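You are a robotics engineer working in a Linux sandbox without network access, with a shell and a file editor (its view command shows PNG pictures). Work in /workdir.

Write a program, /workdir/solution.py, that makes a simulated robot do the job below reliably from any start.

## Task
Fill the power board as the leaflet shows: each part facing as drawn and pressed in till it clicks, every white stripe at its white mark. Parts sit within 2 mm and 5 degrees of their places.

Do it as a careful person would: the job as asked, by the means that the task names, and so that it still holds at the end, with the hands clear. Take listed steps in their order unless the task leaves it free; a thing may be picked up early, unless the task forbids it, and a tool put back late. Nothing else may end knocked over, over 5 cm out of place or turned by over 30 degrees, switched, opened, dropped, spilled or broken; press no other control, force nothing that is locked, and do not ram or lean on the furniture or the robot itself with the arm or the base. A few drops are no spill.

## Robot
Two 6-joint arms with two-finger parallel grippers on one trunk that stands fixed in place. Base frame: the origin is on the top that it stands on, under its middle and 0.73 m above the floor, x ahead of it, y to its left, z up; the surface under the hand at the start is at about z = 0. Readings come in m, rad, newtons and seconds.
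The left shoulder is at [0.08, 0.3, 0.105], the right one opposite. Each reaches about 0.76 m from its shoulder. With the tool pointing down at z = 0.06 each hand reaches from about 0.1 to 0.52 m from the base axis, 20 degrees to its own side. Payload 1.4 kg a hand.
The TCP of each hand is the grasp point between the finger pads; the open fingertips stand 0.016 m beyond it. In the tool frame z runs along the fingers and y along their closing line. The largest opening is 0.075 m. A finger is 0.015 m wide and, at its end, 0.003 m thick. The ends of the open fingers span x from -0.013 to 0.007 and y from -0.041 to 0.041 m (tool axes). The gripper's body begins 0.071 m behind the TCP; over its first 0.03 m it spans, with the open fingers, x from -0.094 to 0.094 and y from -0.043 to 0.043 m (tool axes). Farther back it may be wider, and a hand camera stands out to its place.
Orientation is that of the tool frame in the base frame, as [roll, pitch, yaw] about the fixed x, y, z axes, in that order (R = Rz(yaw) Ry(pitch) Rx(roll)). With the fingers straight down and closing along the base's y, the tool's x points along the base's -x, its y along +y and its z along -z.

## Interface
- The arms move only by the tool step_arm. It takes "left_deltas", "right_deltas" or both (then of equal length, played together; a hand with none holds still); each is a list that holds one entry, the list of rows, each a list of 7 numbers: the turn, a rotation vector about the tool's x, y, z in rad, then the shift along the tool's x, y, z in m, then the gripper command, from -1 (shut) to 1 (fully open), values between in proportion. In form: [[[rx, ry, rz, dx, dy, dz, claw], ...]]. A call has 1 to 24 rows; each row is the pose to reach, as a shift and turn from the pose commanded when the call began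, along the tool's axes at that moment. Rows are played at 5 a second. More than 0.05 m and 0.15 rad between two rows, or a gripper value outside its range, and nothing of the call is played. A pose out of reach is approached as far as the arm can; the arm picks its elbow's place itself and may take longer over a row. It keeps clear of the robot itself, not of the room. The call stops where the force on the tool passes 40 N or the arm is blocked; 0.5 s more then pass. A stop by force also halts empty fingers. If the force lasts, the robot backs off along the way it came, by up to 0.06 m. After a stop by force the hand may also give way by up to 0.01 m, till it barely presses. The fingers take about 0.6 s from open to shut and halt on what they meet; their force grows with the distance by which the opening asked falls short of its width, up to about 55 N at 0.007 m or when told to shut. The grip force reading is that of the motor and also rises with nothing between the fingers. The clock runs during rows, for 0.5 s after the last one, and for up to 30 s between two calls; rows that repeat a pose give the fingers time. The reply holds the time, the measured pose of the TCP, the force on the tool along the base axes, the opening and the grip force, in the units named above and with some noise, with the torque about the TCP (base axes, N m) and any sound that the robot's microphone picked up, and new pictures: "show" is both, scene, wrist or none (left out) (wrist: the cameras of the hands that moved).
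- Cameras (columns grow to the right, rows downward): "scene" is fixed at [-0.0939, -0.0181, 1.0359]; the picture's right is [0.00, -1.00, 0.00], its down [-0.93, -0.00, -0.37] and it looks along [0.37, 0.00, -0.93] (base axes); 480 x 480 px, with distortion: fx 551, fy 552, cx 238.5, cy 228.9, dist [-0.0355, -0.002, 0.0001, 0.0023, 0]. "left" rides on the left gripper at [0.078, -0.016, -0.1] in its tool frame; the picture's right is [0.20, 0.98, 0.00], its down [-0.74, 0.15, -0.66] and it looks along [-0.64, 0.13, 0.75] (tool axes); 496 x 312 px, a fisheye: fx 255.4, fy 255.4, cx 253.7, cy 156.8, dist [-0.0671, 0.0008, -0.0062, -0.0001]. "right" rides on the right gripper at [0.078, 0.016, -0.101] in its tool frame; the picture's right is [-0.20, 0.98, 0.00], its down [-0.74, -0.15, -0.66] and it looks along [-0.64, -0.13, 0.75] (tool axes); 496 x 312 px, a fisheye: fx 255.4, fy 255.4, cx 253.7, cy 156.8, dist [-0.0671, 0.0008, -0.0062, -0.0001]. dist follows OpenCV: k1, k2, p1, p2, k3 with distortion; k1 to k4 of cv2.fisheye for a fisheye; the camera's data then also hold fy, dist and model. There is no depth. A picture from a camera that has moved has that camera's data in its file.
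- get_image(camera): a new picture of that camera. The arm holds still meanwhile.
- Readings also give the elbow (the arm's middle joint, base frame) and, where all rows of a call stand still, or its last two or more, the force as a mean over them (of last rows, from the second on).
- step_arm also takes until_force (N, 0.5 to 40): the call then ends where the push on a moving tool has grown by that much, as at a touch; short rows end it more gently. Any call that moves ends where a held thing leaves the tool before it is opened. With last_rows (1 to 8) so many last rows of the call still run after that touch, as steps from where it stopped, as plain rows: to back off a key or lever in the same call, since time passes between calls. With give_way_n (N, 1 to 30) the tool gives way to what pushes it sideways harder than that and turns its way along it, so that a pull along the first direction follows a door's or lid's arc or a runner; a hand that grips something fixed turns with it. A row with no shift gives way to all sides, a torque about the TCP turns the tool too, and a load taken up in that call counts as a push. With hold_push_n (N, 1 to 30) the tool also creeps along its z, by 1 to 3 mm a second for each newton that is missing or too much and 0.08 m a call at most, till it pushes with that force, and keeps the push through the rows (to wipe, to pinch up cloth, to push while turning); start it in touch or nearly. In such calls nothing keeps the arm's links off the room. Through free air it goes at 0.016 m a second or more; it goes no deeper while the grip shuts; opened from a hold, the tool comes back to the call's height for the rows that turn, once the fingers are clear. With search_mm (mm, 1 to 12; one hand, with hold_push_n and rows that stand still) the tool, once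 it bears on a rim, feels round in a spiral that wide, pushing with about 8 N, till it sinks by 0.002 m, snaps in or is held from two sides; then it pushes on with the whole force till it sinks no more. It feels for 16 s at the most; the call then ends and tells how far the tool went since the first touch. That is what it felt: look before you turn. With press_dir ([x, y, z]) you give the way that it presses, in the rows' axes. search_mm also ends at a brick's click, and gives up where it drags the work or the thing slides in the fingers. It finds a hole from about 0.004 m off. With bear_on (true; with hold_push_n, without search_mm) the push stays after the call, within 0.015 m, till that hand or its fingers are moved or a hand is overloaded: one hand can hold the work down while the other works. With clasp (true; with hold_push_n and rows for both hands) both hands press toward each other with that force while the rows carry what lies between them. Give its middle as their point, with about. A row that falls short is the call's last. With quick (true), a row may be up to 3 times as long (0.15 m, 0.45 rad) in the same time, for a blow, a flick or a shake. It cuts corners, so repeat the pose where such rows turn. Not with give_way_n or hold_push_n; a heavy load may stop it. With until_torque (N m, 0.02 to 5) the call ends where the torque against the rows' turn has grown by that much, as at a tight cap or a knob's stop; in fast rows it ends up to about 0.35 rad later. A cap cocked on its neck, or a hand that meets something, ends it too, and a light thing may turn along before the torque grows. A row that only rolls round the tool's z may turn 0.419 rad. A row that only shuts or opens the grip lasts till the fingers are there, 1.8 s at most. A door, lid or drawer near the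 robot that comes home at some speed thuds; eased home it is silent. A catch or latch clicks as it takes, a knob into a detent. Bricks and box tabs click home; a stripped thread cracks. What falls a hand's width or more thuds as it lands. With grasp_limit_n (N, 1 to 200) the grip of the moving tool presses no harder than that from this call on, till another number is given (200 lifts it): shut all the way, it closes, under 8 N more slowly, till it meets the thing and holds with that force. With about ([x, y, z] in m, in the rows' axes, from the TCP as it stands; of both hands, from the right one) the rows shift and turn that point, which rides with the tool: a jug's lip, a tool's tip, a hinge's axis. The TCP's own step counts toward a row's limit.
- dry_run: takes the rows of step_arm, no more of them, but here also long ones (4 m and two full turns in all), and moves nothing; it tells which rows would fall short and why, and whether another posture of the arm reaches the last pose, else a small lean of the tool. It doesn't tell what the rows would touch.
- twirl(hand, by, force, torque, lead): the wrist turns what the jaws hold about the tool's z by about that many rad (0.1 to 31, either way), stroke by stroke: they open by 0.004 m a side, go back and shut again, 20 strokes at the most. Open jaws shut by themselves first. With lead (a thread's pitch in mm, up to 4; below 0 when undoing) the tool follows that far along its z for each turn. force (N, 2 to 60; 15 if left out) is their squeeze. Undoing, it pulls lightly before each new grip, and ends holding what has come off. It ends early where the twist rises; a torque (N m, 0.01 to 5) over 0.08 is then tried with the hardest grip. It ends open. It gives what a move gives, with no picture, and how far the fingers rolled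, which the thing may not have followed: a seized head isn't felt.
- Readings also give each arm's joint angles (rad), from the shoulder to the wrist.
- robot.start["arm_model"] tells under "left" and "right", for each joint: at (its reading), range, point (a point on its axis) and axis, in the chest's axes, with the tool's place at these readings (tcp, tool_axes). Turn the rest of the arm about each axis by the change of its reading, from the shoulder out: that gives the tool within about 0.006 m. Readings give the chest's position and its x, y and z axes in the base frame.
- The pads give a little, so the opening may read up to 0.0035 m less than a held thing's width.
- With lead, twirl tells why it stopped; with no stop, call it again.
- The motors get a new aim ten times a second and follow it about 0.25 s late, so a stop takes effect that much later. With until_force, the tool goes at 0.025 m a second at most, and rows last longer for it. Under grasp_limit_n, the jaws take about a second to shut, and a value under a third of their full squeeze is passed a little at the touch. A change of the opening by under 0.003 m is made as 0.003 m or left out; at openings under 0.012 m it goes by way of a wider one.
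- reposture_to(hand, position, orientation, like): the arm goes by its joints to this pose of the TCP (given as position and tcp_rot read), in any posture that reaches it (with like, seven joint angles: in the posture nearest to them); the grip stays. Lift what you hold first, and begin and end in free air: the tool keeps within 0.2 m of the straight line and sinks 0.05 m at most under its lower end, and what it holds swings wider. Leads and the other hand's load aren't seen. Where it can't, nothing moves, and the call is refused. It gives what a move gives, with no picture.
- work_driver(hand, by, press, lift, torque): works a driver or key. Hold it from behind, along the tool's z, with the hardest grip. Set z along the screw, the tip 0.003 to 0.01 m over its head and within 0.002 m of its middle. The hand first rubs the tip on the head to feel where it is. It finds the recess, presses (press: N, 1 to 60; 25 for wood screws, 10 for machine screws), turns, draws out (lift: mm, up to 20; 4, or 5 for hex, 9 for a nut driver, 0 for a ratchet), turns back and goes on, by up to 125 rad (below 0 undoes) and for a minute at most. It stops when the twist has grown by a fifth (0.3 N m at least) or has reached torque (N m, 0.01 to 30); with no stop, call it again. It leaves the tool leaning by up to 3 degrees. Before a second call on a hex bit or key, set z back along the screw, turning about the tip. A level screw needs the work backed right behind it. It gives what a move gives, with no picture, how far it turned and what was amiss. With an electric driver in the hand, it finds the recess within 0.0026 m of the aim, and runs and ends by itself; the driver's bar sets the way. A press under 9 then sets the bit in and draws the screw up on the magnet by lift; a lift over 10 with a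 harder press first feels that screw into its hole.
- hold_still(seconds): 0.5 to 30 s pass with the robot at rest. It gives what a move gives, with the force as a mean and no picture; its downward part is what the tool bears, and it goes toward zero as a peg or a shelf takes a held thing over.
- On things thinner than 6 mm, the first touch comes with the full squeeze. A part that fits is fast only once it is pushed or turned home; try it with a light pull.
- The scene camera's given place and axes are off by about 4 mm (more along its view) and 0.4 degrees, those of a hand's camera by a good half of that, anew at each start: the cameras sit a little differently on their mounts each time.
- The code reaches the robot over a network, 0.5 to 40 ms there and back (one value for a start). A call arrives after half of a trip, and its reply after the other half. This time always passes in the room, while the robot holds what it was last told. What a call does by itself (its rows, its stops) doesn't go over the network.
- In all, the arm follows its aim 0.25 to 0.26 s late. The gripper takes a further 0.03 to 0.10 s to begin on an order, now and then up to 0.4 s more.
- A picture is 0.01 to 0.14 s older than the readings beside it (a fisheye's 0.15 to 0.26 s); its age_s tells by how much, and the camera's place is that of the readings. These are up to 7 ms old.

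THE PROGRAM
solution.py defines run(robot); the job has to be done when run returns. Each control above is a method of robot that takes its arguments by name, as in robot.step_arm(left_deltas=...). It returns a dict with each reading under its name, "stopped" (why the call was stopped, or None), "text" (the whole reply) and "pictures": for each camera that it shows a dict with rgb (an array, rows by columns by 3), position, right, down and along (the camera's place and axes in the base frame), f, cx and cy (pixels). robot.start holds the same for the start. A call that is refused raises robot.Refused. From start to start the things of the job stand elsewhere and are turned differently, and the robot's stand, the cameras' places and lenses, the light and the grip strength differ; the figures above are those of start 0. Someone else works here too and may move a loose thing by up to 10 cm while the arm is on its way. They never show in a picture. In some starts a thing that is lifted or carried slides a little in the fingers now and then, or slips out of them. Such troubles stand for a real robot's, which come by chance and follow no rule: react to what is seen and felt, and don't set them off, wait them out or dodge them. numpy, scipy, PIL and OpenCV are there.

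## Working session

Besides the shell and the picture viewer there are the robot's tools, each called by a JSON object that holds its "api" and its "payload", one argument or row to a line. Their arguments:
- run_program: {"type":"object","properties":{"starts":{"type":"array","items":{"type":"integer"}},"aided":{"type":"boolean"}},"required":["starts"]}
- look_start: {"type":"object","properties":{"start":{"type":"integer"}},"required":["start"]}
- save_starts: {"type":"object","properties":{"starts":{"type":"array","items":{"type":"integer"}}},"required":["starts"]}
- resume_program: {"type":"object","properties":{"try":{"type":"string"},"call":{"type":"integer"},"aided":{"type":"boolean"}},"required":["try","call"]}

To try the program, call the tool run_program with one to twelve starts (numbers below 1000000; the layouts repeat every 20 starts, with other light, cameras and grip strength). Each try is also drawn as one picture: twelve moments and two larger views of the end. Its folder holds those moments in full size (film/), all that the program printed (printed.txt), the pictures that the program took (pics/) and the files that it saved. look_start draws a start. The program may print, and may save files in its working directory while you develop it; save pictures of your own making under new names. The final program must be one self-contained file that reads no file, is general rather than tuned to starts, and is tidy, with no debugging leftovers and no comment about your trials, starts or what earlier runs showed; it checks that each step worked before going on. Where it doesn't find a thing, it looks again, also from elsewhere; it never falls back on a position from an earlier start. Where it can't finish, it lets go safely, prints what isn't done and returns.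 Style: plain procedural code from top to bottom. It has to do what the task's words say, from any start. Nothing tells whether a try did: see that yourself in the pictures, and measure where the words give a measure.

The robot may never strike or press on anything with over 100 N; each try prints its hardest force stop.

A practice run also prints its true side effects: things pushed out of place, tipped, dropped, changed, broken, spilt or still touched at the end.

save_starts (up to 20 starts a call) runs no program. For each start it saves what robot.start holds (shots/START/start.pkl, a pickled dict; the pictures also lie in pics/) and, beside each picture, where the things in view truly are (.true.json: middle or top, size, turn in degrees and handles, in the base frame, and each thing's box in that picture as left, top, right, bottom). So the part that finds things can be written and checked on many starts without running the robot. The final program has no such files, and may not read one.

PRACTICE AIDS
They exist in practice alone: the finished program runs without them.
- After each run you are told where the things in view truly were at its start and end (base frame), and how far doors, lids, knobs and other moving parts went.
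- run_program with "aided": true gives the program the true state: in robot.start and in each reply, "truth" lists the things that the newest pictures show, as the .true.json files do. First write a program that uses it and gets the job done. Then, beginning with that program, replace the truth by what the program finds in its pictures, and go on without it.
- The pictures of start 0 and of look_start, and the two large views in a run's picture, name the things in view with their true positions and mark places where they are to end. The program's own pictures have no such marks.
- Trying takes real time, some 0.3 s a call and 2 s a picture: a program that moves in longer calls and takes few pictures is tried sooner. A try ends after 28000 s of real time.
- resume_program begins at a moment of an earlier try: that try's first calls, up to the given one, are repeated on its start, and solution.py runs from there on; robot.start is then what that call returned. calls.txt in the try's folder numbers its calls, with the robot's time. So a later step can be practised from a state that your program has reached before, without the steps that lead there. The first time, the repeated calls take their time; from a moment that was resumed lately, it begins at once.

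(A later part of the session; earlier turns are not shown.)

```bash
cd /workdir && cat src/45_looking.py src/47_finding.py
```

```text
# ---------------------------------------------------------------- keeping track of things by sight

@cache
def flips_of(kind):
    """The turns, end for end and about the upright axis, that leave a part's outline much as it is."""
    if kind == "fuse" or kind not in GRIPS:
        return np.eye(4)[None]
    count, middle = {"capacitor": 36, "choke": 1}.get(kind, 2), np.array(GRIPS[kind][-1][2]) * MM
    over, spin = grid((0, np.pi), np.arange(count) * 2 * np.pi / count)
    return shift(middle) @ pose(turns(0, over) @ turns(2, spin)) @ shift(-middle)


def best_flip(views, thing, P):
    """Adds what the pictures tell to the odds of each flip of the thing. Gives the likeliest flip, and the pose that goes with it."""
    flips, model = flips_of(thing.kind), thing.model
    poses = P @ flips
    if 1 < len(flips) <= 4:
        poses = [best_near(views, model, M, spread_about(model, M, 0.03, 0.0015), 3, 60) for M in poses]
    odds = 0.7 * thing.odds + [sum(marking_score(view, model, M) + pin_score(view, model, M) for view in views) for M in poses]
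    k = (odds + 0.5 * (np.arange(len(odds)) == 0) * (len(odds) <= 4)).argmax()
    order = np.einsum("aij,bij->ab", (flips[k] @ flips)[:, :3, :3], flips[:, :3, :3]).argmax(1)
    thing.odds = np.maximum(odds[order] - odds[k], -7)
    return flips[k], poses[k]


def refit(views, thing, spread, flip=False):
    """The likeness and the pose of a thing near where it is expected, or farther off if it shows much better there.
    With flip, it may prove to lie the other way round."""
    for view in views:
        view.depth = depth_image(view, view.balls, blocks_in(view, thing))
    expected = pose_in(views[0], thing)
    near, far = best_near(views, thing.model, expected, 1.5 * spread, pull=0.012), best_near(views, thing.model, expected, 9 * spread, 6)
    P, spread = (far, 9 * spread) if np.diff(joint_likeness(views, thing.model, np.array([near, far])))[0] > 0.12 else (near, spread)
    if flip and len(thing.odds) > 1:
        F, P = best_flip(views, thing, P)
        thing.pose, expected, spread = thing.pose @ F, expected @ F, carry_nudge(F) @ spread @ carry_nudge(F).T
    P = fit_edges(views, thing.model, expected, spread, P)
    return joint_likeness(views, thing.model, P[None])[0], P


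def between_pads(thing):
    """The pose of a held thing, set square and central between the pads."""
    across = thing.pose[1, :3]
    axis = abs(across).argmax()
    round_about = {"capacitor": 2, "fuse": 1}.get(thing.kind, axis)
    closing = np.eye(3)[axis] * np.sign(across[axis]) if axis == round_about else unit(across * (np.arange(3) != round_about))
    middle = np.array(next((grip for grip in GRIPS[thing.kind] if grip[0] == axis), GRIPS[thing.kind][0])[2]) * MM
    P = shift(PAD) @ pose(turn(np.cross(thing.pose[:3, :3] @ closing, Y))) @ shift(-PAD) @ thing.pose
    return shift(-carry(P, middle)[1] * Y) @ P


def hold_look(hand, doubt=1, watched=False):
    """Looks how the held thing sits in the fingers, also with the other hand's camera if that watches it. Gives the hand's own picture."""
    thing, views = now.held[hand], [look(name) for name in (hand, OTHER[hand])[:1 + watched]]
    view, views = views[0], views[:1] + [second for second in views[1:] if second.marks >= 4]
    if doubt >= 1:
        thing.pose = between_pads(thing)
    spread = spread_about(thing.model, thing.pose, (0.02, 0.07 * doubt, 0.02), (0.0025 * doubt, 0.0007, 0.0025 * doubt))
    spread[2, 2] += 0.08 ** 2 * (thing.kind == "capacitor")
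    (view.score, P), view.paired = refit(views, thing, spread, doubt >= 1), len(views) > 1
    noise = doubt < 1 and not view.paired and not differs(thing, pose_in(view, thing), P, 0.0015, 0.06)
    thing.pose = thing.pose @ nudge(gap(pose_in(view, thing), P) * (0.25 if noise else 1))
    return view


def lose(thing):
    """Notes that a thing is no longer where it was thought to be."""
    now.lost.append(middle_of(thing))
    now.things = [other for other in now.things if other is not thing]


def check_things(view, wanted):
    """Fits the wanted thing and its loose neighbours anew. One that shows badly or has moved much has to be examined again."""
    for thing in [t for t in now.things if t.place is None and t.kind in GRIPS and np.linalg.norm(middle_of(t) - middle_of(wanted)) < 0.09]:
        view.depth = depth_image(view, view.balls, blocks_in(view, thing))
        before = pose_of(thing)
        if likeness(view, thing.model, before[None])[1][0] > (0.15 if thing is wanted else 0.6):
            score, P = refit([view], thing, spread_about(thing.model, before, (0.03, 0.03, 0.08), (0.004, 0.004, 0.001)), thing is wanted)
            if score < 0.45 * (thing.clearness or 0.6) or differs(thing, before, P, 0.009, 4):
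                thing.clearness = None
            else:
                thing.pose = inverse(board_pose()) @ P


# ---------------------------------------------------------------- surveying the bench

def bench_spots(wide, step=0.025):
    """Points all over the part of the bench on which things can lie."""
    spots = np.stack(grid(np.arange(0.07, 0.58, step), now.errors[1] + np.arange(-wide, wide + 0.01, step), [0.015]), -1)
    return spots[block_distances(np.c_[spots + 0.03 * Z, np.zeros(len(spots))], fixed_blocks()) > 0]


def view_quality(hand, cameras, spots):
    """How well the hand's camera would show each spot from each pose, were nothing but its own gripper in the way."""
    seen = carry(inverse(cameras), spots)
    ranges = np.linalg.norm(seen, axis=-1)
    clear = sample(now.clear[hand], project(now.lens[hand], seen), cv2.INTER_NEAREST)
    return clear * np.minimum(0.24 / ranges, 1) ** 2 * np.clip((cameras[:, 2:3, 3] - spots[:, 2]) / ranges * 1.5 - 0.3, 0, 1)


def outlooks(hand, targets, near, other):
    """Tool poses from which the camera looks at one of the targets, and at which the arm is clear of all things and of the other arm's balls."""
    count, chance, mount = len(targets), now.chance, camera_mount(hand)
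    R = turns(2, np.arctan2(targets[:, 1] - shoulder(hand)[1], targets[:, 0] - shoulder(hand)[0]) + chance.uniform(-0.5, 0.5, count)) \
        @ turns(0, chance.uniform(-0.7, 0.7, count)) @ turns(1, chance.uniform(-0.9, 0.8, count)) @ np.diag([-1, 1, -1]) @ turns(2, chance.uniform(-1.9, 1.9, count))
    G = pose(R, targets - R @ mount[:3, :3] @ unit([0, -0.3, 1]) * chance.uniform(near, 1.6 * near, (count, 1)) - R @ mount[:3, 3])
    G = G[within_limits(joints_for(hand, G), 0.1)][:count // 10]
    return G[clearance(hand, joints_for(hand, G), all_blocks(), other) > 0.025] if len(G) else G


def vantage(hand, spots, needs, earlier=(), near=0.2):
    """A tool pose from which the camera sees most of what is needed, unlike the earlier postures, and how much that is."""
    G = outlooks(hand, spots[now.chance.choice(len(spots), 4000, p=needs / needs.sum())], near, body_balls(OTHER[hand], parked(OTHER[hand])))
    if len(G) == 0:
        return None, 0
    worth = view_quality(hand, G @ camera_mount(hand), spots) @ needs
    for before in earlier:
        worth *= 1 - 0.8 * np.exp(-((joints_for(hand, G) - before) ** 2).sum(1) / 1.2 ** 2)
    return G[worth.argmax()], worth.max()


def unhidden(eyes, points, balls, blocks):
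    """For each eye and point, whether none of the balls and blocks stands between the two."""
    probes = points[:, None] + unit(eyes[:, None] - points)[:, :, None] * np.arange(0.003, 0.12, 0.009)[:, None]
    probes = np.concatenate([probes, np.full(probes.shape[:-1] + (1,), 0.001)], -1)
    return np.array([(ball_distance(some, balls) > 0) & (block_distances(some, blocks).min(1) > 0) for some in probes])


def watch(hand, thing):
    """Brings the free hand's camera to where it sees the board, and the held thing from another side than its holder. Tells whether it is there."""
    holder, tool, middle = thing.hand, true_tool(thing.hand), middle_of(thing)
    taken = [body_balls(holder, q) for q in (true_joints(holder), joints_for(holder, pose_over(holder, tool, Z))) if np.isfinite(q).all()]
    G = outlooks(hand, np.tile(middle, (8000, 1)), 0.16, np.concatenate(taken))[:150]
    if len(G) == 0:
        return False
    cameras, points = G @ camera_mount(hand), carry(pose_of(thing), thing.model.edge[::len(thing.model.edge) // 25])
    lines, balls = cameras[:, :3, 3] - middle, np.r_[arm_balls(holder, true_joints(holder)), move_balls(tool, hand_balls(holder, width_of(holder)))]
    marks = carry(board_pose(), np.array(MARKS)[::3] * [MM, MM, 0] + 0.002 * Z)
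    shown = [(view_quality(hand, cameras, spots) * unhidden(cameras[:, :3, 3], spots, balls, all_blocks())).mean(1) for spots in (points, marks)]
    across = np.linalg.norm(np.cross(unit(lines), unit((tool @ camera_mount(holder))[:3, 3] - middle)), axis=1)
    worth = shown[0] * np.sqrt(shown[1]) * across ** 2 / np.linalg.norm(lines, axis=1)
    return any(travel(hand, joints_for(hand, G[k])) for k in np.argsort(-worth)[:2])


def find_board():
    """Finds the board roughly in the fixed camera's picture. Tells whether it is there."""
    view = look("scene")
    match, camera = print_search(view, inverse(board_pose()) @ view.camera, 300, np.arange(-3, 4) * 0.04, [0])
    board = view.camera @ inverse(camera)
    now.first_errors[:4] = *board[:2, 3], BOARD_TOP, np.arctan2(board[1, 0], board[0, 0])
    set_errors(now.first_errors)
    now.scene = register(view, camera, np.diag([0.008] * 3 + [0.008] * 3) ** 2)[0] if match > 0.5 else None
    return match > 0.5


def learn_arm(hand):
    """Looks at the board from several sides to learn how the arm and its camera err. Tells whether it has seen the board."""
    marks, earlier, views = carry(board_pose(), np.array(MARKS) * [MM, MM, 0]), [], []
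    for _ in range(9):
        G = vantage(hand, marks, np.ones(len(marks)), earlier)[0]
        if G is not None and reach(hand, G):
            earlier.append(true_joints(hand))
            view = look(hand)
            views += [Record(lens=view.lens, grey=view.grey)] * (view.marks >= 18)
        if len(views) == 5:
            find_fingertips(hand, views)
            break
    return len(views) > 1


def sweep(spots, needs, most):
    """Looks at the spots from one place after another, and gives the pictures one by one."""
    for _ in range(most):
        choices = [(*vantage(hand, spots, needs + 1e-6), hand) for hand in HANDS]
        G, worth, hand = max(choices, key=lambda choice: choice[1])
        if G is None:
            continue
        quality = view_quality(hand, (G @ camera_mount(hand))[None], spots)[0]
        needs *= 1 - 0.4 * quality
        park(OTHER[hand])
        if reach(hand, G):
            view = look(hand)
            view.depth = depth_image(view, view.balls, foot_blocks())
            needs *= 1 - 0.9 * quality * in_sight(view, carry(inverse(view.camera), spots))[1]
            yield view


# ---------------------------------------------------------------- finding the things

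# What gives each thing away: its paints, their height over the ground (mm), and how much fine pattern counts. The most striking come first.
CUES = {"pink pad": (["pink"], 12, 0), "grey pad": (["slate"], 12, 0), "relay": (["blue"], 11, 0), "terminal block": (["orange"], 11, 0),
        "control card": (["red"], 10, 0), "choke": (["winding"], 11, 0.5), "capacitor": (["navy"], 22, 0),
        "transformer": (["yellow", "black"], 22, 0), "rectifier": (["metal"], 18, 1), "fuse": (["cream"], 7, 1)}

# While things are missing, the arms keep this high over the whole bench.
UNSEEN = block(np.eye(4), (50, -700, 0), (600, 700, 55))


def on_ground(spots):
    """The spots, set on the bench or on the pad or board that is there."""
    tops = [(board_pose(), (0.079, 0.121), BOARD_TOP)] + [(pose_of(t), t.model.high[:2], 0.012) for t in now.things if t.kind not in GRIPS]
    return np.c_[spots[:, :2], np.max([top * (abs(carry(inverse(P), spots)[:, :2]) < half).all(1) for P, half, top in tops], 0)]


def sharpness(view, spots):
    """The pixels of the spots, and how well the picture shows each."""
    points = carry(inverse(view.camera), spots)
    pixels, seen = in_sight(view, points)
    return pixels, seen * np.minimum(0.25 / np.linalg.norm(points, axis=1), 1.3) ** 2


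def hints(views, kind):
    """The spots at which the pictures agree most on a patch of this thing's paints, the likeliest first."""
    step, (paints, height, pattern), size = 0.004, CUES[kind], model_of(kind).size
    xs, ys = np.arange(0.02, 0.66, step), now.errors[1] + np.arange(-0.46, 0.46, step)
    spots = on_ground(np.stack(grid(xs, ys, [0]), -1)) * [1, 1, kind in GRIPS]
    sums = np.zeros((2, len(spots)))
    for view in views:
        pixels, weight = sharpness(view, spots + height * MM * Z)
        sums += [weight * sample(np.max([paint_fit(view, paint) for paint in paints], 0) + pattern * view.busy, pixels), weight]
    radii = np.array([0.17, 0.45] if kind in GRIPS else [0.25, 0.9]) * size / step
    near, far = ((total - 0.1) / (weight + 0.1) for total, weight in (ndimage.gaussian_filter(sums.reshape(2, len(xs), -1), (0, r, r)) for r in radii))
    worth = (near - 0.5 * far).ravel() - 9 * (block_distances(np.c_[spots + height * MM * Z, np.zeros(len(spots))], all_blocks()) < -0.001)
    tops = np.flatnonzero((worth == ndimage.maximum_filter(worth.reshape(len(xs), -1), int(0.5 * size / step) + 1).ravel()) & (worth > 0))
    return spots[tops[np.argsort(-worth[tops])]]


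def resting_turns(kind):
    """The ways in which a thing can lie."""
    if kind == "fuse" or kind not in GRIPS:
        return np.eye(3)[None]
    if kind == "capacitor":
        return np.concatenate([turns(0, np.pi / 2) @ turns(2, np.arange(8) * np.pi / 4), turns(0, np.array([0, np.pi]))])
    tips = {"transformer": (-139, 139, -92, 92), "choke": (-95, 95)}.get(kind, (-90, 90))
    return np.concatenate([turns(1, np.radians([*tips, 0, 180])), turns(0, np.radians([90, -90]))])


def resting_poses(kind, spots):
    """A thing's poses for every rest and heading, with its middle over each of the spots."""
    model, rests = model_of(kind), resting_turns(kind)
    r, heading, s = grid(np.arange(len(rests)), np.arange(12 if len(rests) == 1 else 24) * np.pi / 12, np.arange(len(spots)))
    body = model.corners[model.corners[:, 2] >= 0] - model.middle
    R = turns(2, heading) @ rests[r]
    return pose(R, spots[s] - R @ model.middle - (rests[:, 2] @ body.T).min(1)[r, None] * Z)


def usual_rest(kind, P):
    """A little more likeness for poses in which a thing lies on its broad side."""
    return 0.07 * (abs(P[..., 2, 2]) < 0.5 if kind == "capacitor" else abs(P[..., 2, 0]) > 0.55)


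def sunken(model, P):
    """By how much more than 3 mm a thing at each of the poses would reach into the bench."""
    return np.maximum(-0.003 - carry(P, model.corners[model.corners[:, 2] >= 0])[..., 2].min(-1), 0)


def locate(views, kind, spot, earlier=()):
    """The likeness and the pose of a thing that lies near the spot, flat or leaning on something."""
    model, found = model_of(kind), []
    step = max(0.12 * model.size, 0.005) if kind in GRIPS else 0.015
    steps = np.arange(-2, 3) * step if kind not in GRIPS or kind == "control card" else np.arange(-1, 2) * step
    poses = resting_poses(kind, spot + np.stack(grid(steps, steps, [0]), -1))
    scores = np.concatenate([joint_likeness(views, model, some, 4) for some in np.array_split(poses, len(poses) // 1000 + 1)]) + usual_rest(kind, poses)
    starts = list(earlier)
    for _ in range(5):
        starts.append(poses[scores.argmax()])
        scores[np.einsum("nij,ij->n", poses[:, :3, :3], starts[-1][:3, :3]) > 2.7] -= 0.3
    for P in starts:
        P = best_near(views, model, P, spread_about(model, P, (0.003, 0.003, 0.12), (0.6 * step, 0.6 * step, 0.001)), 4, 80)
        found.append((joint_likeness(views, model, P[None])[0] + usual_rest(kind, P), P))
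    for _, P in sorted(found, key=lambda pair: -pair[0])[:3 * (kind in GRIPS)]:
        P = best_near(views, model, P, spread_about(model, P, (0.15, 0.15, 0.08), 0.003), 5, 100)
        found.append((joint_likeness(views, model, P[None])[0] + usual_rest(kind, P) - 0.05 - 40 * sunken(model, P), P))
    return max(found, key=lambda pair: pair[0])


def best_views(views, kind, spot):
    """The few pictures that show the most of a thing at the spot."""
    around = spot + CUES[kind][1] * MM * Z + np.stack(grid((-1, 0, 1), (-1, 0, 1), [0]), -1) * 0.25 * model_of(kind).size
    worth = np.array([sharpness(view, around)[1].mean() for view in views])
    return [views[k] for k in np.argsort(-worth)[:4] if worth[k] >= 0.25 * worth.max()]



def missing(kind):
    return max(sum(name == kind for name, _ in PLACES), 1) - sum(thing.kind == kind for thing in now.things)


def settle_on(thing, views, P):
    """Gives a loose thing the pose P, or that flip of it which its markings speak for. Parts mostly lie front down."""
    poses = P @ flips_of(thing.kind)
    thing.odds = 2.0 * (poses[:, 2, 0] > 0.3) * (thing.kind != "capacitor") - 2000 * sunken(thing.model, poses)
    thing.pose = inverse(board_pose()) @ best_flip(views, thing, P)[1]


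def find_things(views):
    """Adds to the known things those that are missing and show in the pictures."""
    for view in views:
        view.depth = depth_image(view, view.balls, fixed_blocks()[1:] + blocks_in(view))
    for kind in filter(missing, CUES):
        found = []
        for rank, spot in enumerate(hints(views, kind)[:missing(kind) + (4 if kind == "fuse" else 1)]):
            seen = best_views(views, kind, spot)
            score, P = locate(seen, kind, spot)
            refuted = sum(name == kind and np.linalg.norm((where - spot)[:2]) < 0.025 for name, where in now.phantoms)
            found.append((score - 0.06 * max(rank + 1 - missing(kind), 0) - 0.2 * refuted, P, seen))
        for score, P, seen in sorted(found, key=lambda candidate: -candidate[0]):
            thing, taken = new_thing(kind, P), [b for other in now.things if other.kind in GRIPS for b in thing_blocks(other, pose_of(other))]
            if missing(kind) and score > 0.35 and block_distances(np.r_[middle_of(thing), 0.003][None], taken)[0] > 0:
                settle_on(thing, seen, P)
                now.things.append(thing)
                for view in views:
                    view.depth = np.minimum(view.depth, depth_image(view, view.balls[:0], thing_blocks(thing, pose_of(thing))))
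        for view in views:
            view.fits.clear()


def search(most, around=(), wide=0.37):
    """Takes that many pictures of the bench, chiefly round the given points, and finds the missing things in them."""
    now.unseen, spots = [UNSEEN], bench_spots(wide)
    needs = sum(np.exp(-((spots - point) ** 2).sum(1) / 0.1 ** 2) for point in around) if len(around) else np.ones(len(spots))
    for hand in HANDS:
        park(hand)
    views = [look("scene"), *sweep(spots, needs, most)]
    now.unseen = []
    find_things(views)


def examine(thing):
    """Looks at a loose thing from two sides and fits it anew, or notes that it is not there."""
    spot, earlier, views, score = middle_of(thing), [], [], 0
    for hand in [HANDS[int(spot[1] < 0)]] * 4 + [HANDS[int(spot[1] >= 0)]] * 2:
        G = vantage(hand, spot[None], np.ones(1), earlier, 0.14)[0] if len(views) < 2 else None
        if G is not None and reach(hand, G):
            earlier.append(true_joints(hand))
            view = look(hand)
            view.depth = depth_image(view, view.balls, fixed_blocks()[1:] + blocks_in(view, thing))
            views += [view] * int(likeness(view, thing.model, pose_of(thing)[None])[1][0] > 0.6)
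    if views:
        score, P = locate(views, thing.kind, on_ground(spot[None])[0], [pose_of(thing)])
    if score > 0.45:
        thing.clearness = score
        settle_on(thing, views, P)
    else:
        now.phantoms.append((thing.kind, spot))
        lose(thing)
```

```bash
cd /workdir && cat src/60_handling.py src/70_job.py
```

```text
# ---------------------------------------------------------------- handling

def parked(hand):
    return joints_for(hand, pose(turn(0.3 * SIDE[hand] * Z) @ turn(-0.3 * Y) @ np.diag([-1, 1, -1]), [0.3, 0.42 * SIDE[hand], 0.17]))


def park(hand):
    return abs(true_joints(hand) - parked(hand)).max() < 0.06 or travel(hand, parked(hand), rest=1)


def reach(hand, G):
    """Brings the hand to the pose G, and the other arm out of its way."""
    goal, other = joints_for(hand, G), OTHER[hand]
    if not within_limits(goal, 0):
        return False
    if ball_distance(body_balls(hand, goal), body_balls(other, true_joints(other))) < 0.07:
        park(other)
    return travel(hand, goal) or (park(other) and travel(hand, goal)) or (park(hand) and travel(hand, goal))


def pose_over(hand, G, way):
    """A pose some centimetres from G along the way, leant if need be, from which the arm can travel freely."""
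    outward = unit((G[:3, 3] - shoulder(hand)) * [1, 1, 0])
    height, lean = grid(np.arange(0.02, 0.1, 0.01), np.array([0, 0.1, 0.2, 0.3, -0.15]))
    poses = pose(Rotation.from_rotvec(lean[:, None] * np.cross(outward, Z)).as_matrix() @ G[:3, :3], G[:3, 3] + height[:, None] * way)
    q = joints_for(hand, poses)
    worth = np.minimum(clearance(hand, q, all_blocks()), 0.022) - 0.02 * abs(lean) - 0.1 * abs(height - 0.05)
    return poses[np.where(within_limits(q, 0.03), worth, -1).argmax()]


def back_away(hand, way, distance=0.015):
    """Draws the hand straight back a little, and then on into free air."""
    G = true_tool(hand)
    glide(hand, shift(distance * way) @ G, 0.006, 0)
    glide(hand, pose_over(hand, G, way), rest=0)


def steering(view):
    """What takes a pose as a hand's picture has it into the pose to command."""
    return true_tool(view.hand) @ inverse(tool_in(view, view.hand))


def hold(hand, thing, T):
    thing.hand, thing.pose, now.held[hand], now.gripped[hand] = hand, inverse(T), thing, width_of(hand)


def let_go(hand, wider):
    thing, now.held[hand] = now.held[hand], None
    if thing.hand == hand:
        thing.hand, thing.pose, thing.clearness = None, inverse(board_pose()) @ pose_of(thing), None
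    grip(hand, min(now.gripped[hand] + 0.002 + wider, WIDEST))


def close_on(hand, grasp, opening):
    """Shuts the fingers, and opens them again unless they have come to the width of the grasp."""
    if -0.005 < grip(hand, 0) - grasp.width < 0.002:
        return True
    grip(hand, opening)
    return False


def differs(thing, A, B, distance, angle):
    """Whether two poses of a thing lie farther apart than this."""
    return np.linalg.norm(carry(A, thing.model.middle) - carry(B, thing.model.middle)) > distance or np.linalg.norm(gap(A, B)[:3]) > angle


def pick(hand, thing, grasp):
    """Takes the thing up. Gives None where it does not lie as planned, else whether the grasp worked."""
    planned = pose_of(thing)
    park(OTHER[hand])
    grip(hand, grasp.opening)
    if not reach(hand, pose_over(hand, planned @ grasp.approach, unit(Z - grasp.G[:3, 2]))):
        return False
    for back in (0.025, 0.004):
        view = look(hand)
        check_things(view, thing)
        if thing.clearness is None or differs(thing, planned, pose_of(thing), 0.006, 0.15):
            if back < 0.01:
                back_away(hand, -grasp.G[:3, 2])
            return None
        G = steering(view) @ pose_of(thing) @ grasp.approach
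        glide(hand, G @ shift(-back * Z))
        settle(hand, G @ shift(-back * Z), 0.0015)
    glide(hand, G, free=False)
    if not close_on(hand, grasp, grasp.opening):
        back_away(hand, -G[:3, 2])
        return False
    hold(hand, thing, grasp.T)
    back_away(hand, Z)
    hold_look(hand, 1.3)
    return True


def hand_over(giver, thing, way):
    """Passes the thing to the other hand. Gives None where it does not sit as planned, else whether the new grasp worked."""
    taker, planned, opening = OTHER[giver], thing.pose, min(way.take.width + 0.014, WIDEST)
    grip(taker, opening)
    if not (reach(giver, way.P @ inverse(thing.pose)) and travel(taker, joints_for(taker, pose_of(thing) @ way.take.T @ shift(-0.045 * Z)))):
        return False
    hold_look(giver)
    for back in (0.022, 0):
        view = look(taker)
        score, P = refit([view], thing, spread_about(thing.model, pose_of(thing), 0.03, 0.003), True)
        if differs(thing, planned, thing.pose, 0.005, 0.14) or score < 0.1:
            glide(taker, true_tool(taker) @ shift(-0.025 * Z), rest=0)
            return None if score >= 0.1 else False
        G = steering(view) @ P @ way.take.T @ shift(-back * Z)
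        glide(taker, G)
        settle(taker, G, 0.0012)
    if not close_on(taker, way.take, opening):
        glide(taker, true_tool(taker) @ shift(-0.045 * Z), rest=0)
        hold_look(giver, 1.3)
        return False
    hold(taker, thing, way.take.T)
    let_go(giver, 0.009)
    glide(giver, true_tool(giver) @ shift(-0.05 * Z), rest=0)
    glide(taker, true_tool(taker) @ shift(-0.03 * Z))
    hold_look(taker)
    return True


def put_down(hand):
    """Lays the held thing on the freest piece of bench that the hand can reach."""
    thing, blocks = now.held[hand], all_blocks()
    x, y, lean, roll = grid(np.arange(0.16, 0.45, 0.03), SIDE[hand] * np.arange(0, 0.36, 0.03), np.array([-0.4, 0, 0.4]), np.arange(-2, 3) * 0.7)
    R = turns(2, np.arctan2(y - shoulder(hand)[1], x - shoulder(hand)[0]) + roll) @ turns(1, lean) @ np.diag([-1, 1, -1])
    low = np.r_[carry(thing.pose, thing.model.corners), hand_balls(hand, width_of(hand))[:, :3] + 0.002 * Z]
    G = pose(R, np.stack([x, y, 0.001 - (R[:, 2] @ low.T).min(1)], -1))
    G = G[reachable(hand, G, 0.03, 0.1)]
    room = np.minimum(clearance(hand, joints_for(hand, G), blocks[1:]), 0.04) - 0.5 * carry(G @ thing.pose, thing.model.middle[None])[:, 0, 2]
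    for k in np.argsort(-room)[:4]:
        if reach(hand, pose_over(hand, G[k], Z)):
            glide(hand, G[k], 0.008, free=False)
            break
    let_go(hand, 0.014)
    back_away(hand, Z)


# ---------------------------------------------------------------- pressing parts home

def seat_of(kind):
    """The height over its place at which a part stands when it misses, its play along x and y, and its pins' reach."""
    reach = {"control card": 27, "rectifier": 19}.get(kind, 16)
    return np.array([*{"fuse": (7, 2.5, 1), "control card": (7.4, 0.9, 1)}.get(kind, (4.7, 1.1, 1.1)), reach]) * MM


def back_off(hand, G, point):
    """A small change of every joint that lifts the point by 4 mm and otherwise only turns the tool about it."""
    twists = now.chance.normal(size=(1500, 3)) * 0.023
    steps = np.linalg.solve(jacobian(hand, joints_for(hand, G), shift(point)), np.c_[twists, np.tile(0.004 * Z, (len(twists), 1))].T).T
    stirred = np.minimum(abs(steps) / [0.011, 0.018, 0.018, 0.018, 0.018, 0.018], 1).min(1)
    return steps[(stirred - 6 * np.linalg.norm(twists, axis=1) - (steps[:, 1] > 0) - 1.0 * ~within_limits(joints_for(hand, G) + steps, 0.015)).argmax()]


def peck(hand, G, point, step):
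    """Sets the tool down lightly at the pose G. Each joint comes in from the same side every time, so friction errs alike."""
    q, way = joints_for(hand, G), -np.sign(step)
    ahead, back = (leads(hand, q, sign * way) + sign * way * BACKLASH for sign in (1, -1))
    up = np.eye(6)[1] * -0.003 / np.hypot(*(point - shoulder(hand))[:2])
    hover = q - joint_errors(hand, q) + up + ahead
    rows = [hover - ahead + step + back] * 2 + [*np.linspace(hover + step, hover, 4), hover, hover, *[hover - k * up for k in (1, 2, 3.2, 3.2)]]
    now.strained[hand] = True
    return play({hand: np.clip(rows, LIMITS[:, 0] + 0.003, LIMITS[:, 1] - 0.003)})


def sight_errors(thing, view):
    """Draws of how far (x, y, z, heading) a held part may truly be from where its hand's camera sees it."""
    ray = unit(carry(pose_in(view, thing), thing.model.middle) - view.camera[:3, 3])
    across = 0.00035 if view.marks >= 6 else 0.0007
    draws = now.chance.normal(size=(2000, 4)) * [across, across, across, 0.025 if thing.kind == "capacitor" else 0.008]
    draws[:, :3] += (0.0004 if view.paired else 0.001) * now.chance.normal(size=(2000, 1)) * ray
    return draws * np.where(np.arange(2000) % 5 == 0, 2.5, 1)[:, None]


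def best_aim(kind, errors, misses):
    """Where to set the part down next (x, y, z, heading), given where it has come to stand without entering."""
    touch, play_x, play_y, arm = seat_of(kind)

    def astray(v):
        return np.hypot(v[..., 0] / play_x, v[..., 1] / play_y) + abs(v[..., 3]) * arm / play_x

    weights = np.ones(len(errors))
    for miss in misses:
        weights *= 1 - 0.8 / (1 + astray(miss + errors) ** 8)
    if misses and kind != "fuse":
        weights *= np.exp(-0.5 * ((np.median([miss[2] for miss in misses]) + errors[:, 2] - touch) / 0.0003) ** 2) + 0.01
    weights /= weights.sum()
    aims = -np.r_[[weights @ errors], errors[now.chance.choice(len(errors), 100, p=weights)]]
    return aims[(np.exp(-0.5 * (astray(aims[:, None] + errors) / 1.2) ** 2) @ weights).argmax()]


def offset_from(place, view):
    """How far (x, y, z, heading) a hand's picture has the held part from its place."""
    return gap(place_pose(place), pose_in(view, now.held[view.hand]))[[3, 4, 5, 2]]


def press(hand, point, stands=lambda: False, twist=0):
    """Pushes ever harder at the point till the part clicks, unless it proves under a mild push to stand on its pins.
    A twist turns it to and fro meanwhile. Tells whether it clicked."""
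    clicks, height = now.clicks, true_tool(hand)[2, 3]
    for force, turned in [(7, 0), (12, 0), (17, 0), (22, 0)] + [(22, k * twist) for k in (1, -2, 1) if twist] + [(26, 0), (30, 0), (34, 0)]:
        if push(hand, point, force, turned) or now.clicks > clicks or height - true_tool(hand)[2, 3] > 0.018 or (force == 12 and stands()):
            break
    push(hand, point, 0)
    return now.clicks > clicks


def press_on_top(hand, thing):
    """Lets go of the fuse on its clips and pushes it home with the shut fingertips. Tells whether it clicked."""
    let_go(hand, 0.006)
    glide(hand, shift(0.016 * Z) @ true_tool(hand), 0.006, 0)
    grip(hand, 0)
    view = look(hand)
    score, P = refit([view], thing, spread_about(thing.model, pose_of(thing), 0.03, 0.002))
    R, top = true_tool(hand)[:3, :3], carry(steering(view) @ P, thing.model.middle) + 0.005 * Z
    G = pose(R, top - R @ (PAD + 0.008 * Z))
    if score < 0.2:
        return False
    glide(hand, shift(0.004 * Z) @ G)
    settle(hand, shift(0.004 * Z) @ G, 0.0015)
    glide(hand, shift(-0.002 * Z) @ G, 0.004, free=False)
    return press(hand, top)


def seek_and_press(hand, thing, place, view):
    """Sets the held part down on its place, again and again, till it enters and can be pressed home.
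    Gives None where it has slid too far in the fingers, else whether it clicked."""
    (touch, play_x, play_y, _), watched, planned, clicks = seat_of(thing.kind), view.paired, thing.pose, now.clicks
    steer, errors, misses, bias = steering(view), sight_errors(thing, view), [], np.zeros(4)
    step = back_off(hand, true_tool(hand), pose_of(thing)[:3, 3])
    for tries in range(1, 9):
        aim = best_aim(thing.kind, errors, misses)
        P = steer @ place_pose(place) @ pose(turn((aim - bias)[3] * Z), (aim - bias)[:3] + (THROAT if thing.kind == "fuse" else touch) * Z)
        if not within_limits(joints_for(hand, P @ inverse(thing.pose)), 0) or peck(hand, P @ inverse(thing.pose), P[:3, 3], step):
            break
        view = hold_look(hand, 0.5, watched)
        landed = offset_from(place, view)
        if now.clicks > clicks or view.score < 0.1:
            break
        if differs(thing, planned, thing.pose, 0.006, 0.2):
            return None
        if thing.kind == "fuse":
            if abs(landed[0]) < play_x and abs(landed[1]) < play_y and landed[2] < touch + 0.001:
                return press_on_top(hand, thing)
        elif np.hypot(*(landed - aim)[:2]) < 0.003:
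            standing = max(landed[2] - 0.0009, touch - 0.0022)
            if press(hand, pose_of(thing)[:3, 3], lambda: offset_from(place, hold_look(hand, 0.5, watched))[2] > standing, 0.07 * (thing.kind == "capacitor")):
                break
        misses.append(landed)
        bias += np.clip(landed - aim, [-0.003, -0.003, 0, -0.05], [0.003, 0.003, 0, 0.05]) * max(0.9 / tries, 0.35)
        glide(hand, shift(max(touch + aim[2] + 0.005 - landed[2], 0.003) * Z) @ true_tool(hand), 0.004, 0)
        if not now.sure[hand]:
            glide(hand, shift(0.01 * Z) @ true_tool(hand), 0.004, 0)
            set_aim(hand)
    return now.clicks > clicks


def insert(hand, thing, place, grasp):
    """Brings the held part over its place and presses it home. Gives None where it does not sit in the fingers as planned, else whether it clicked."""
    thing.pose = thing.pose @ inverse(grasp.same)
    planned, over = thing.pose, shift((seat_of(thing.kind)[0] + 0.008) * Z) @ place_pose(place)
    if not reach(hand, pose_over(hand, over @ inverse(thing.pose), Z)):
        return False
    view = hold_look(hand)
    if differs(thing, planned, thing.pose, 0.004, 0.15):
        return None
    glide(hand, steering(view) @ over @ inverse(thing.pose))
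    watched = watch(OTHER[hand], thing)
    if not watched:
        park(OTHER[hand])
    view = hold_look(hand, 1, watched)
    clicked = None if differs(thing, planned, thing.pose, 0.006, 0.2) else seek_and_press(hand, thing, place, view)
    if clicked:
        if thing.hand:
            let_go(hand, 0.007)
        thing.place, thing.pose = place, inverse(board_pose()) @ place_pose(place)
    back_away(hand, Z)
    return clicked


# ---------------------------------------------------------------- the job

def loose_parts(place):
    return [thing for thing in now.things if thing.kind == PLACES[place][0] and thing.place is None]


def take_stock(place):
    """Finds what has been lost, and makes sure how the parts for this place lie."""
    for attempt in range(4):
        if now.lost:
            lost, now.lost = now.lost, []
            search(4, lost)
        if not loose_parts(place):
            search(12, wide=0.44)
        for thing in loose_parts(place):
            if thing.clearness is None:
                examine(thing)
        if loose_parts(place) and not now.lost:
            break


def best_pick(place):
    """The hand, the part and the grasp that lead most easily to the place; None where no part can be taken."""
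    ways = [(way.cost, hand, thing, way.grasp) for thing in loose_parts(place) for hand in HANDS
            if thing.clearness and (way := way_on(hand, thing, place, pickings(hand, thing, pose_of(thing))))]
    return min(ways, key=lambda way: way[0])[1:] if ways else None


def next_step(place):
    """Brings a part one step nearer to the place: takes it up, hands it over or presses it in."""
    hand = next((hand for hand in HANDS if now.held[hand]), None)
    if hand is None:
        take_stock(place)
        choice = best_pick(place)
        if choice is None:
            for thing in loose_parts(place):
                thing.clearness = None
            return
        hand, thing, grasp = choice
        worked, thing.setbacks = pick(hand, thing, grasp), 0
        if worked is False:
            thing.clearness = None
    else:
        thing = now.held[hand]
        held = Record(T=inverse(thing.pose)[None], width=np.array([width_of(hand)]), hold=np.array([0.005]), cost=np.zeros(1))
        way = way_on(hand, thing, place, held, slack=1) if thing.setbacks < 5 else None
        if way is None:
            return put_down(hand)
        if way.take is None:
            grasp, worked = way.grasp, insert(hand, thing, place, way.grasp)
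        else:
            hand, grasp, worked = OTHER[hand], way.take, hand_over(hand, thing, way)
        thing.setbacks += {True: 0.7, None: 1, False: 2}[worked]
    if worked is False:
        thing.failures.append((hand, grasp.T))


def fill(place):
    """Works at one place till its part has clicked in. Tells whether it has."""
    for _ in range(24):
        try:
            next_step(place)
        except InterruptedError:
            for hand in HANDS:
                grip(hand, width_of(hand) if now.held[hand] else max(width_of(hand), 0.02))
                back_away(hand, Z)
        if any(thing.place == place for thing in now.things):
            return True
    return False


def get_ready():
    """Finds the board, learns how the arms err and finds the things on the bench. Tells whether the work can begin."""
    now.unseen = [UNSEEN]
    for hand in HANDS:
        park(hand)
    if not any(find_board() for _ in range(3)):
        return False
    for hand in HANDS:
        if not (learn_arm(hand) or learn_arm(hand)):
            return False
        park(hand)
    search(12)
    if any(map(missing, CUES)):
        search(10, wide=0.44)
    return True
```

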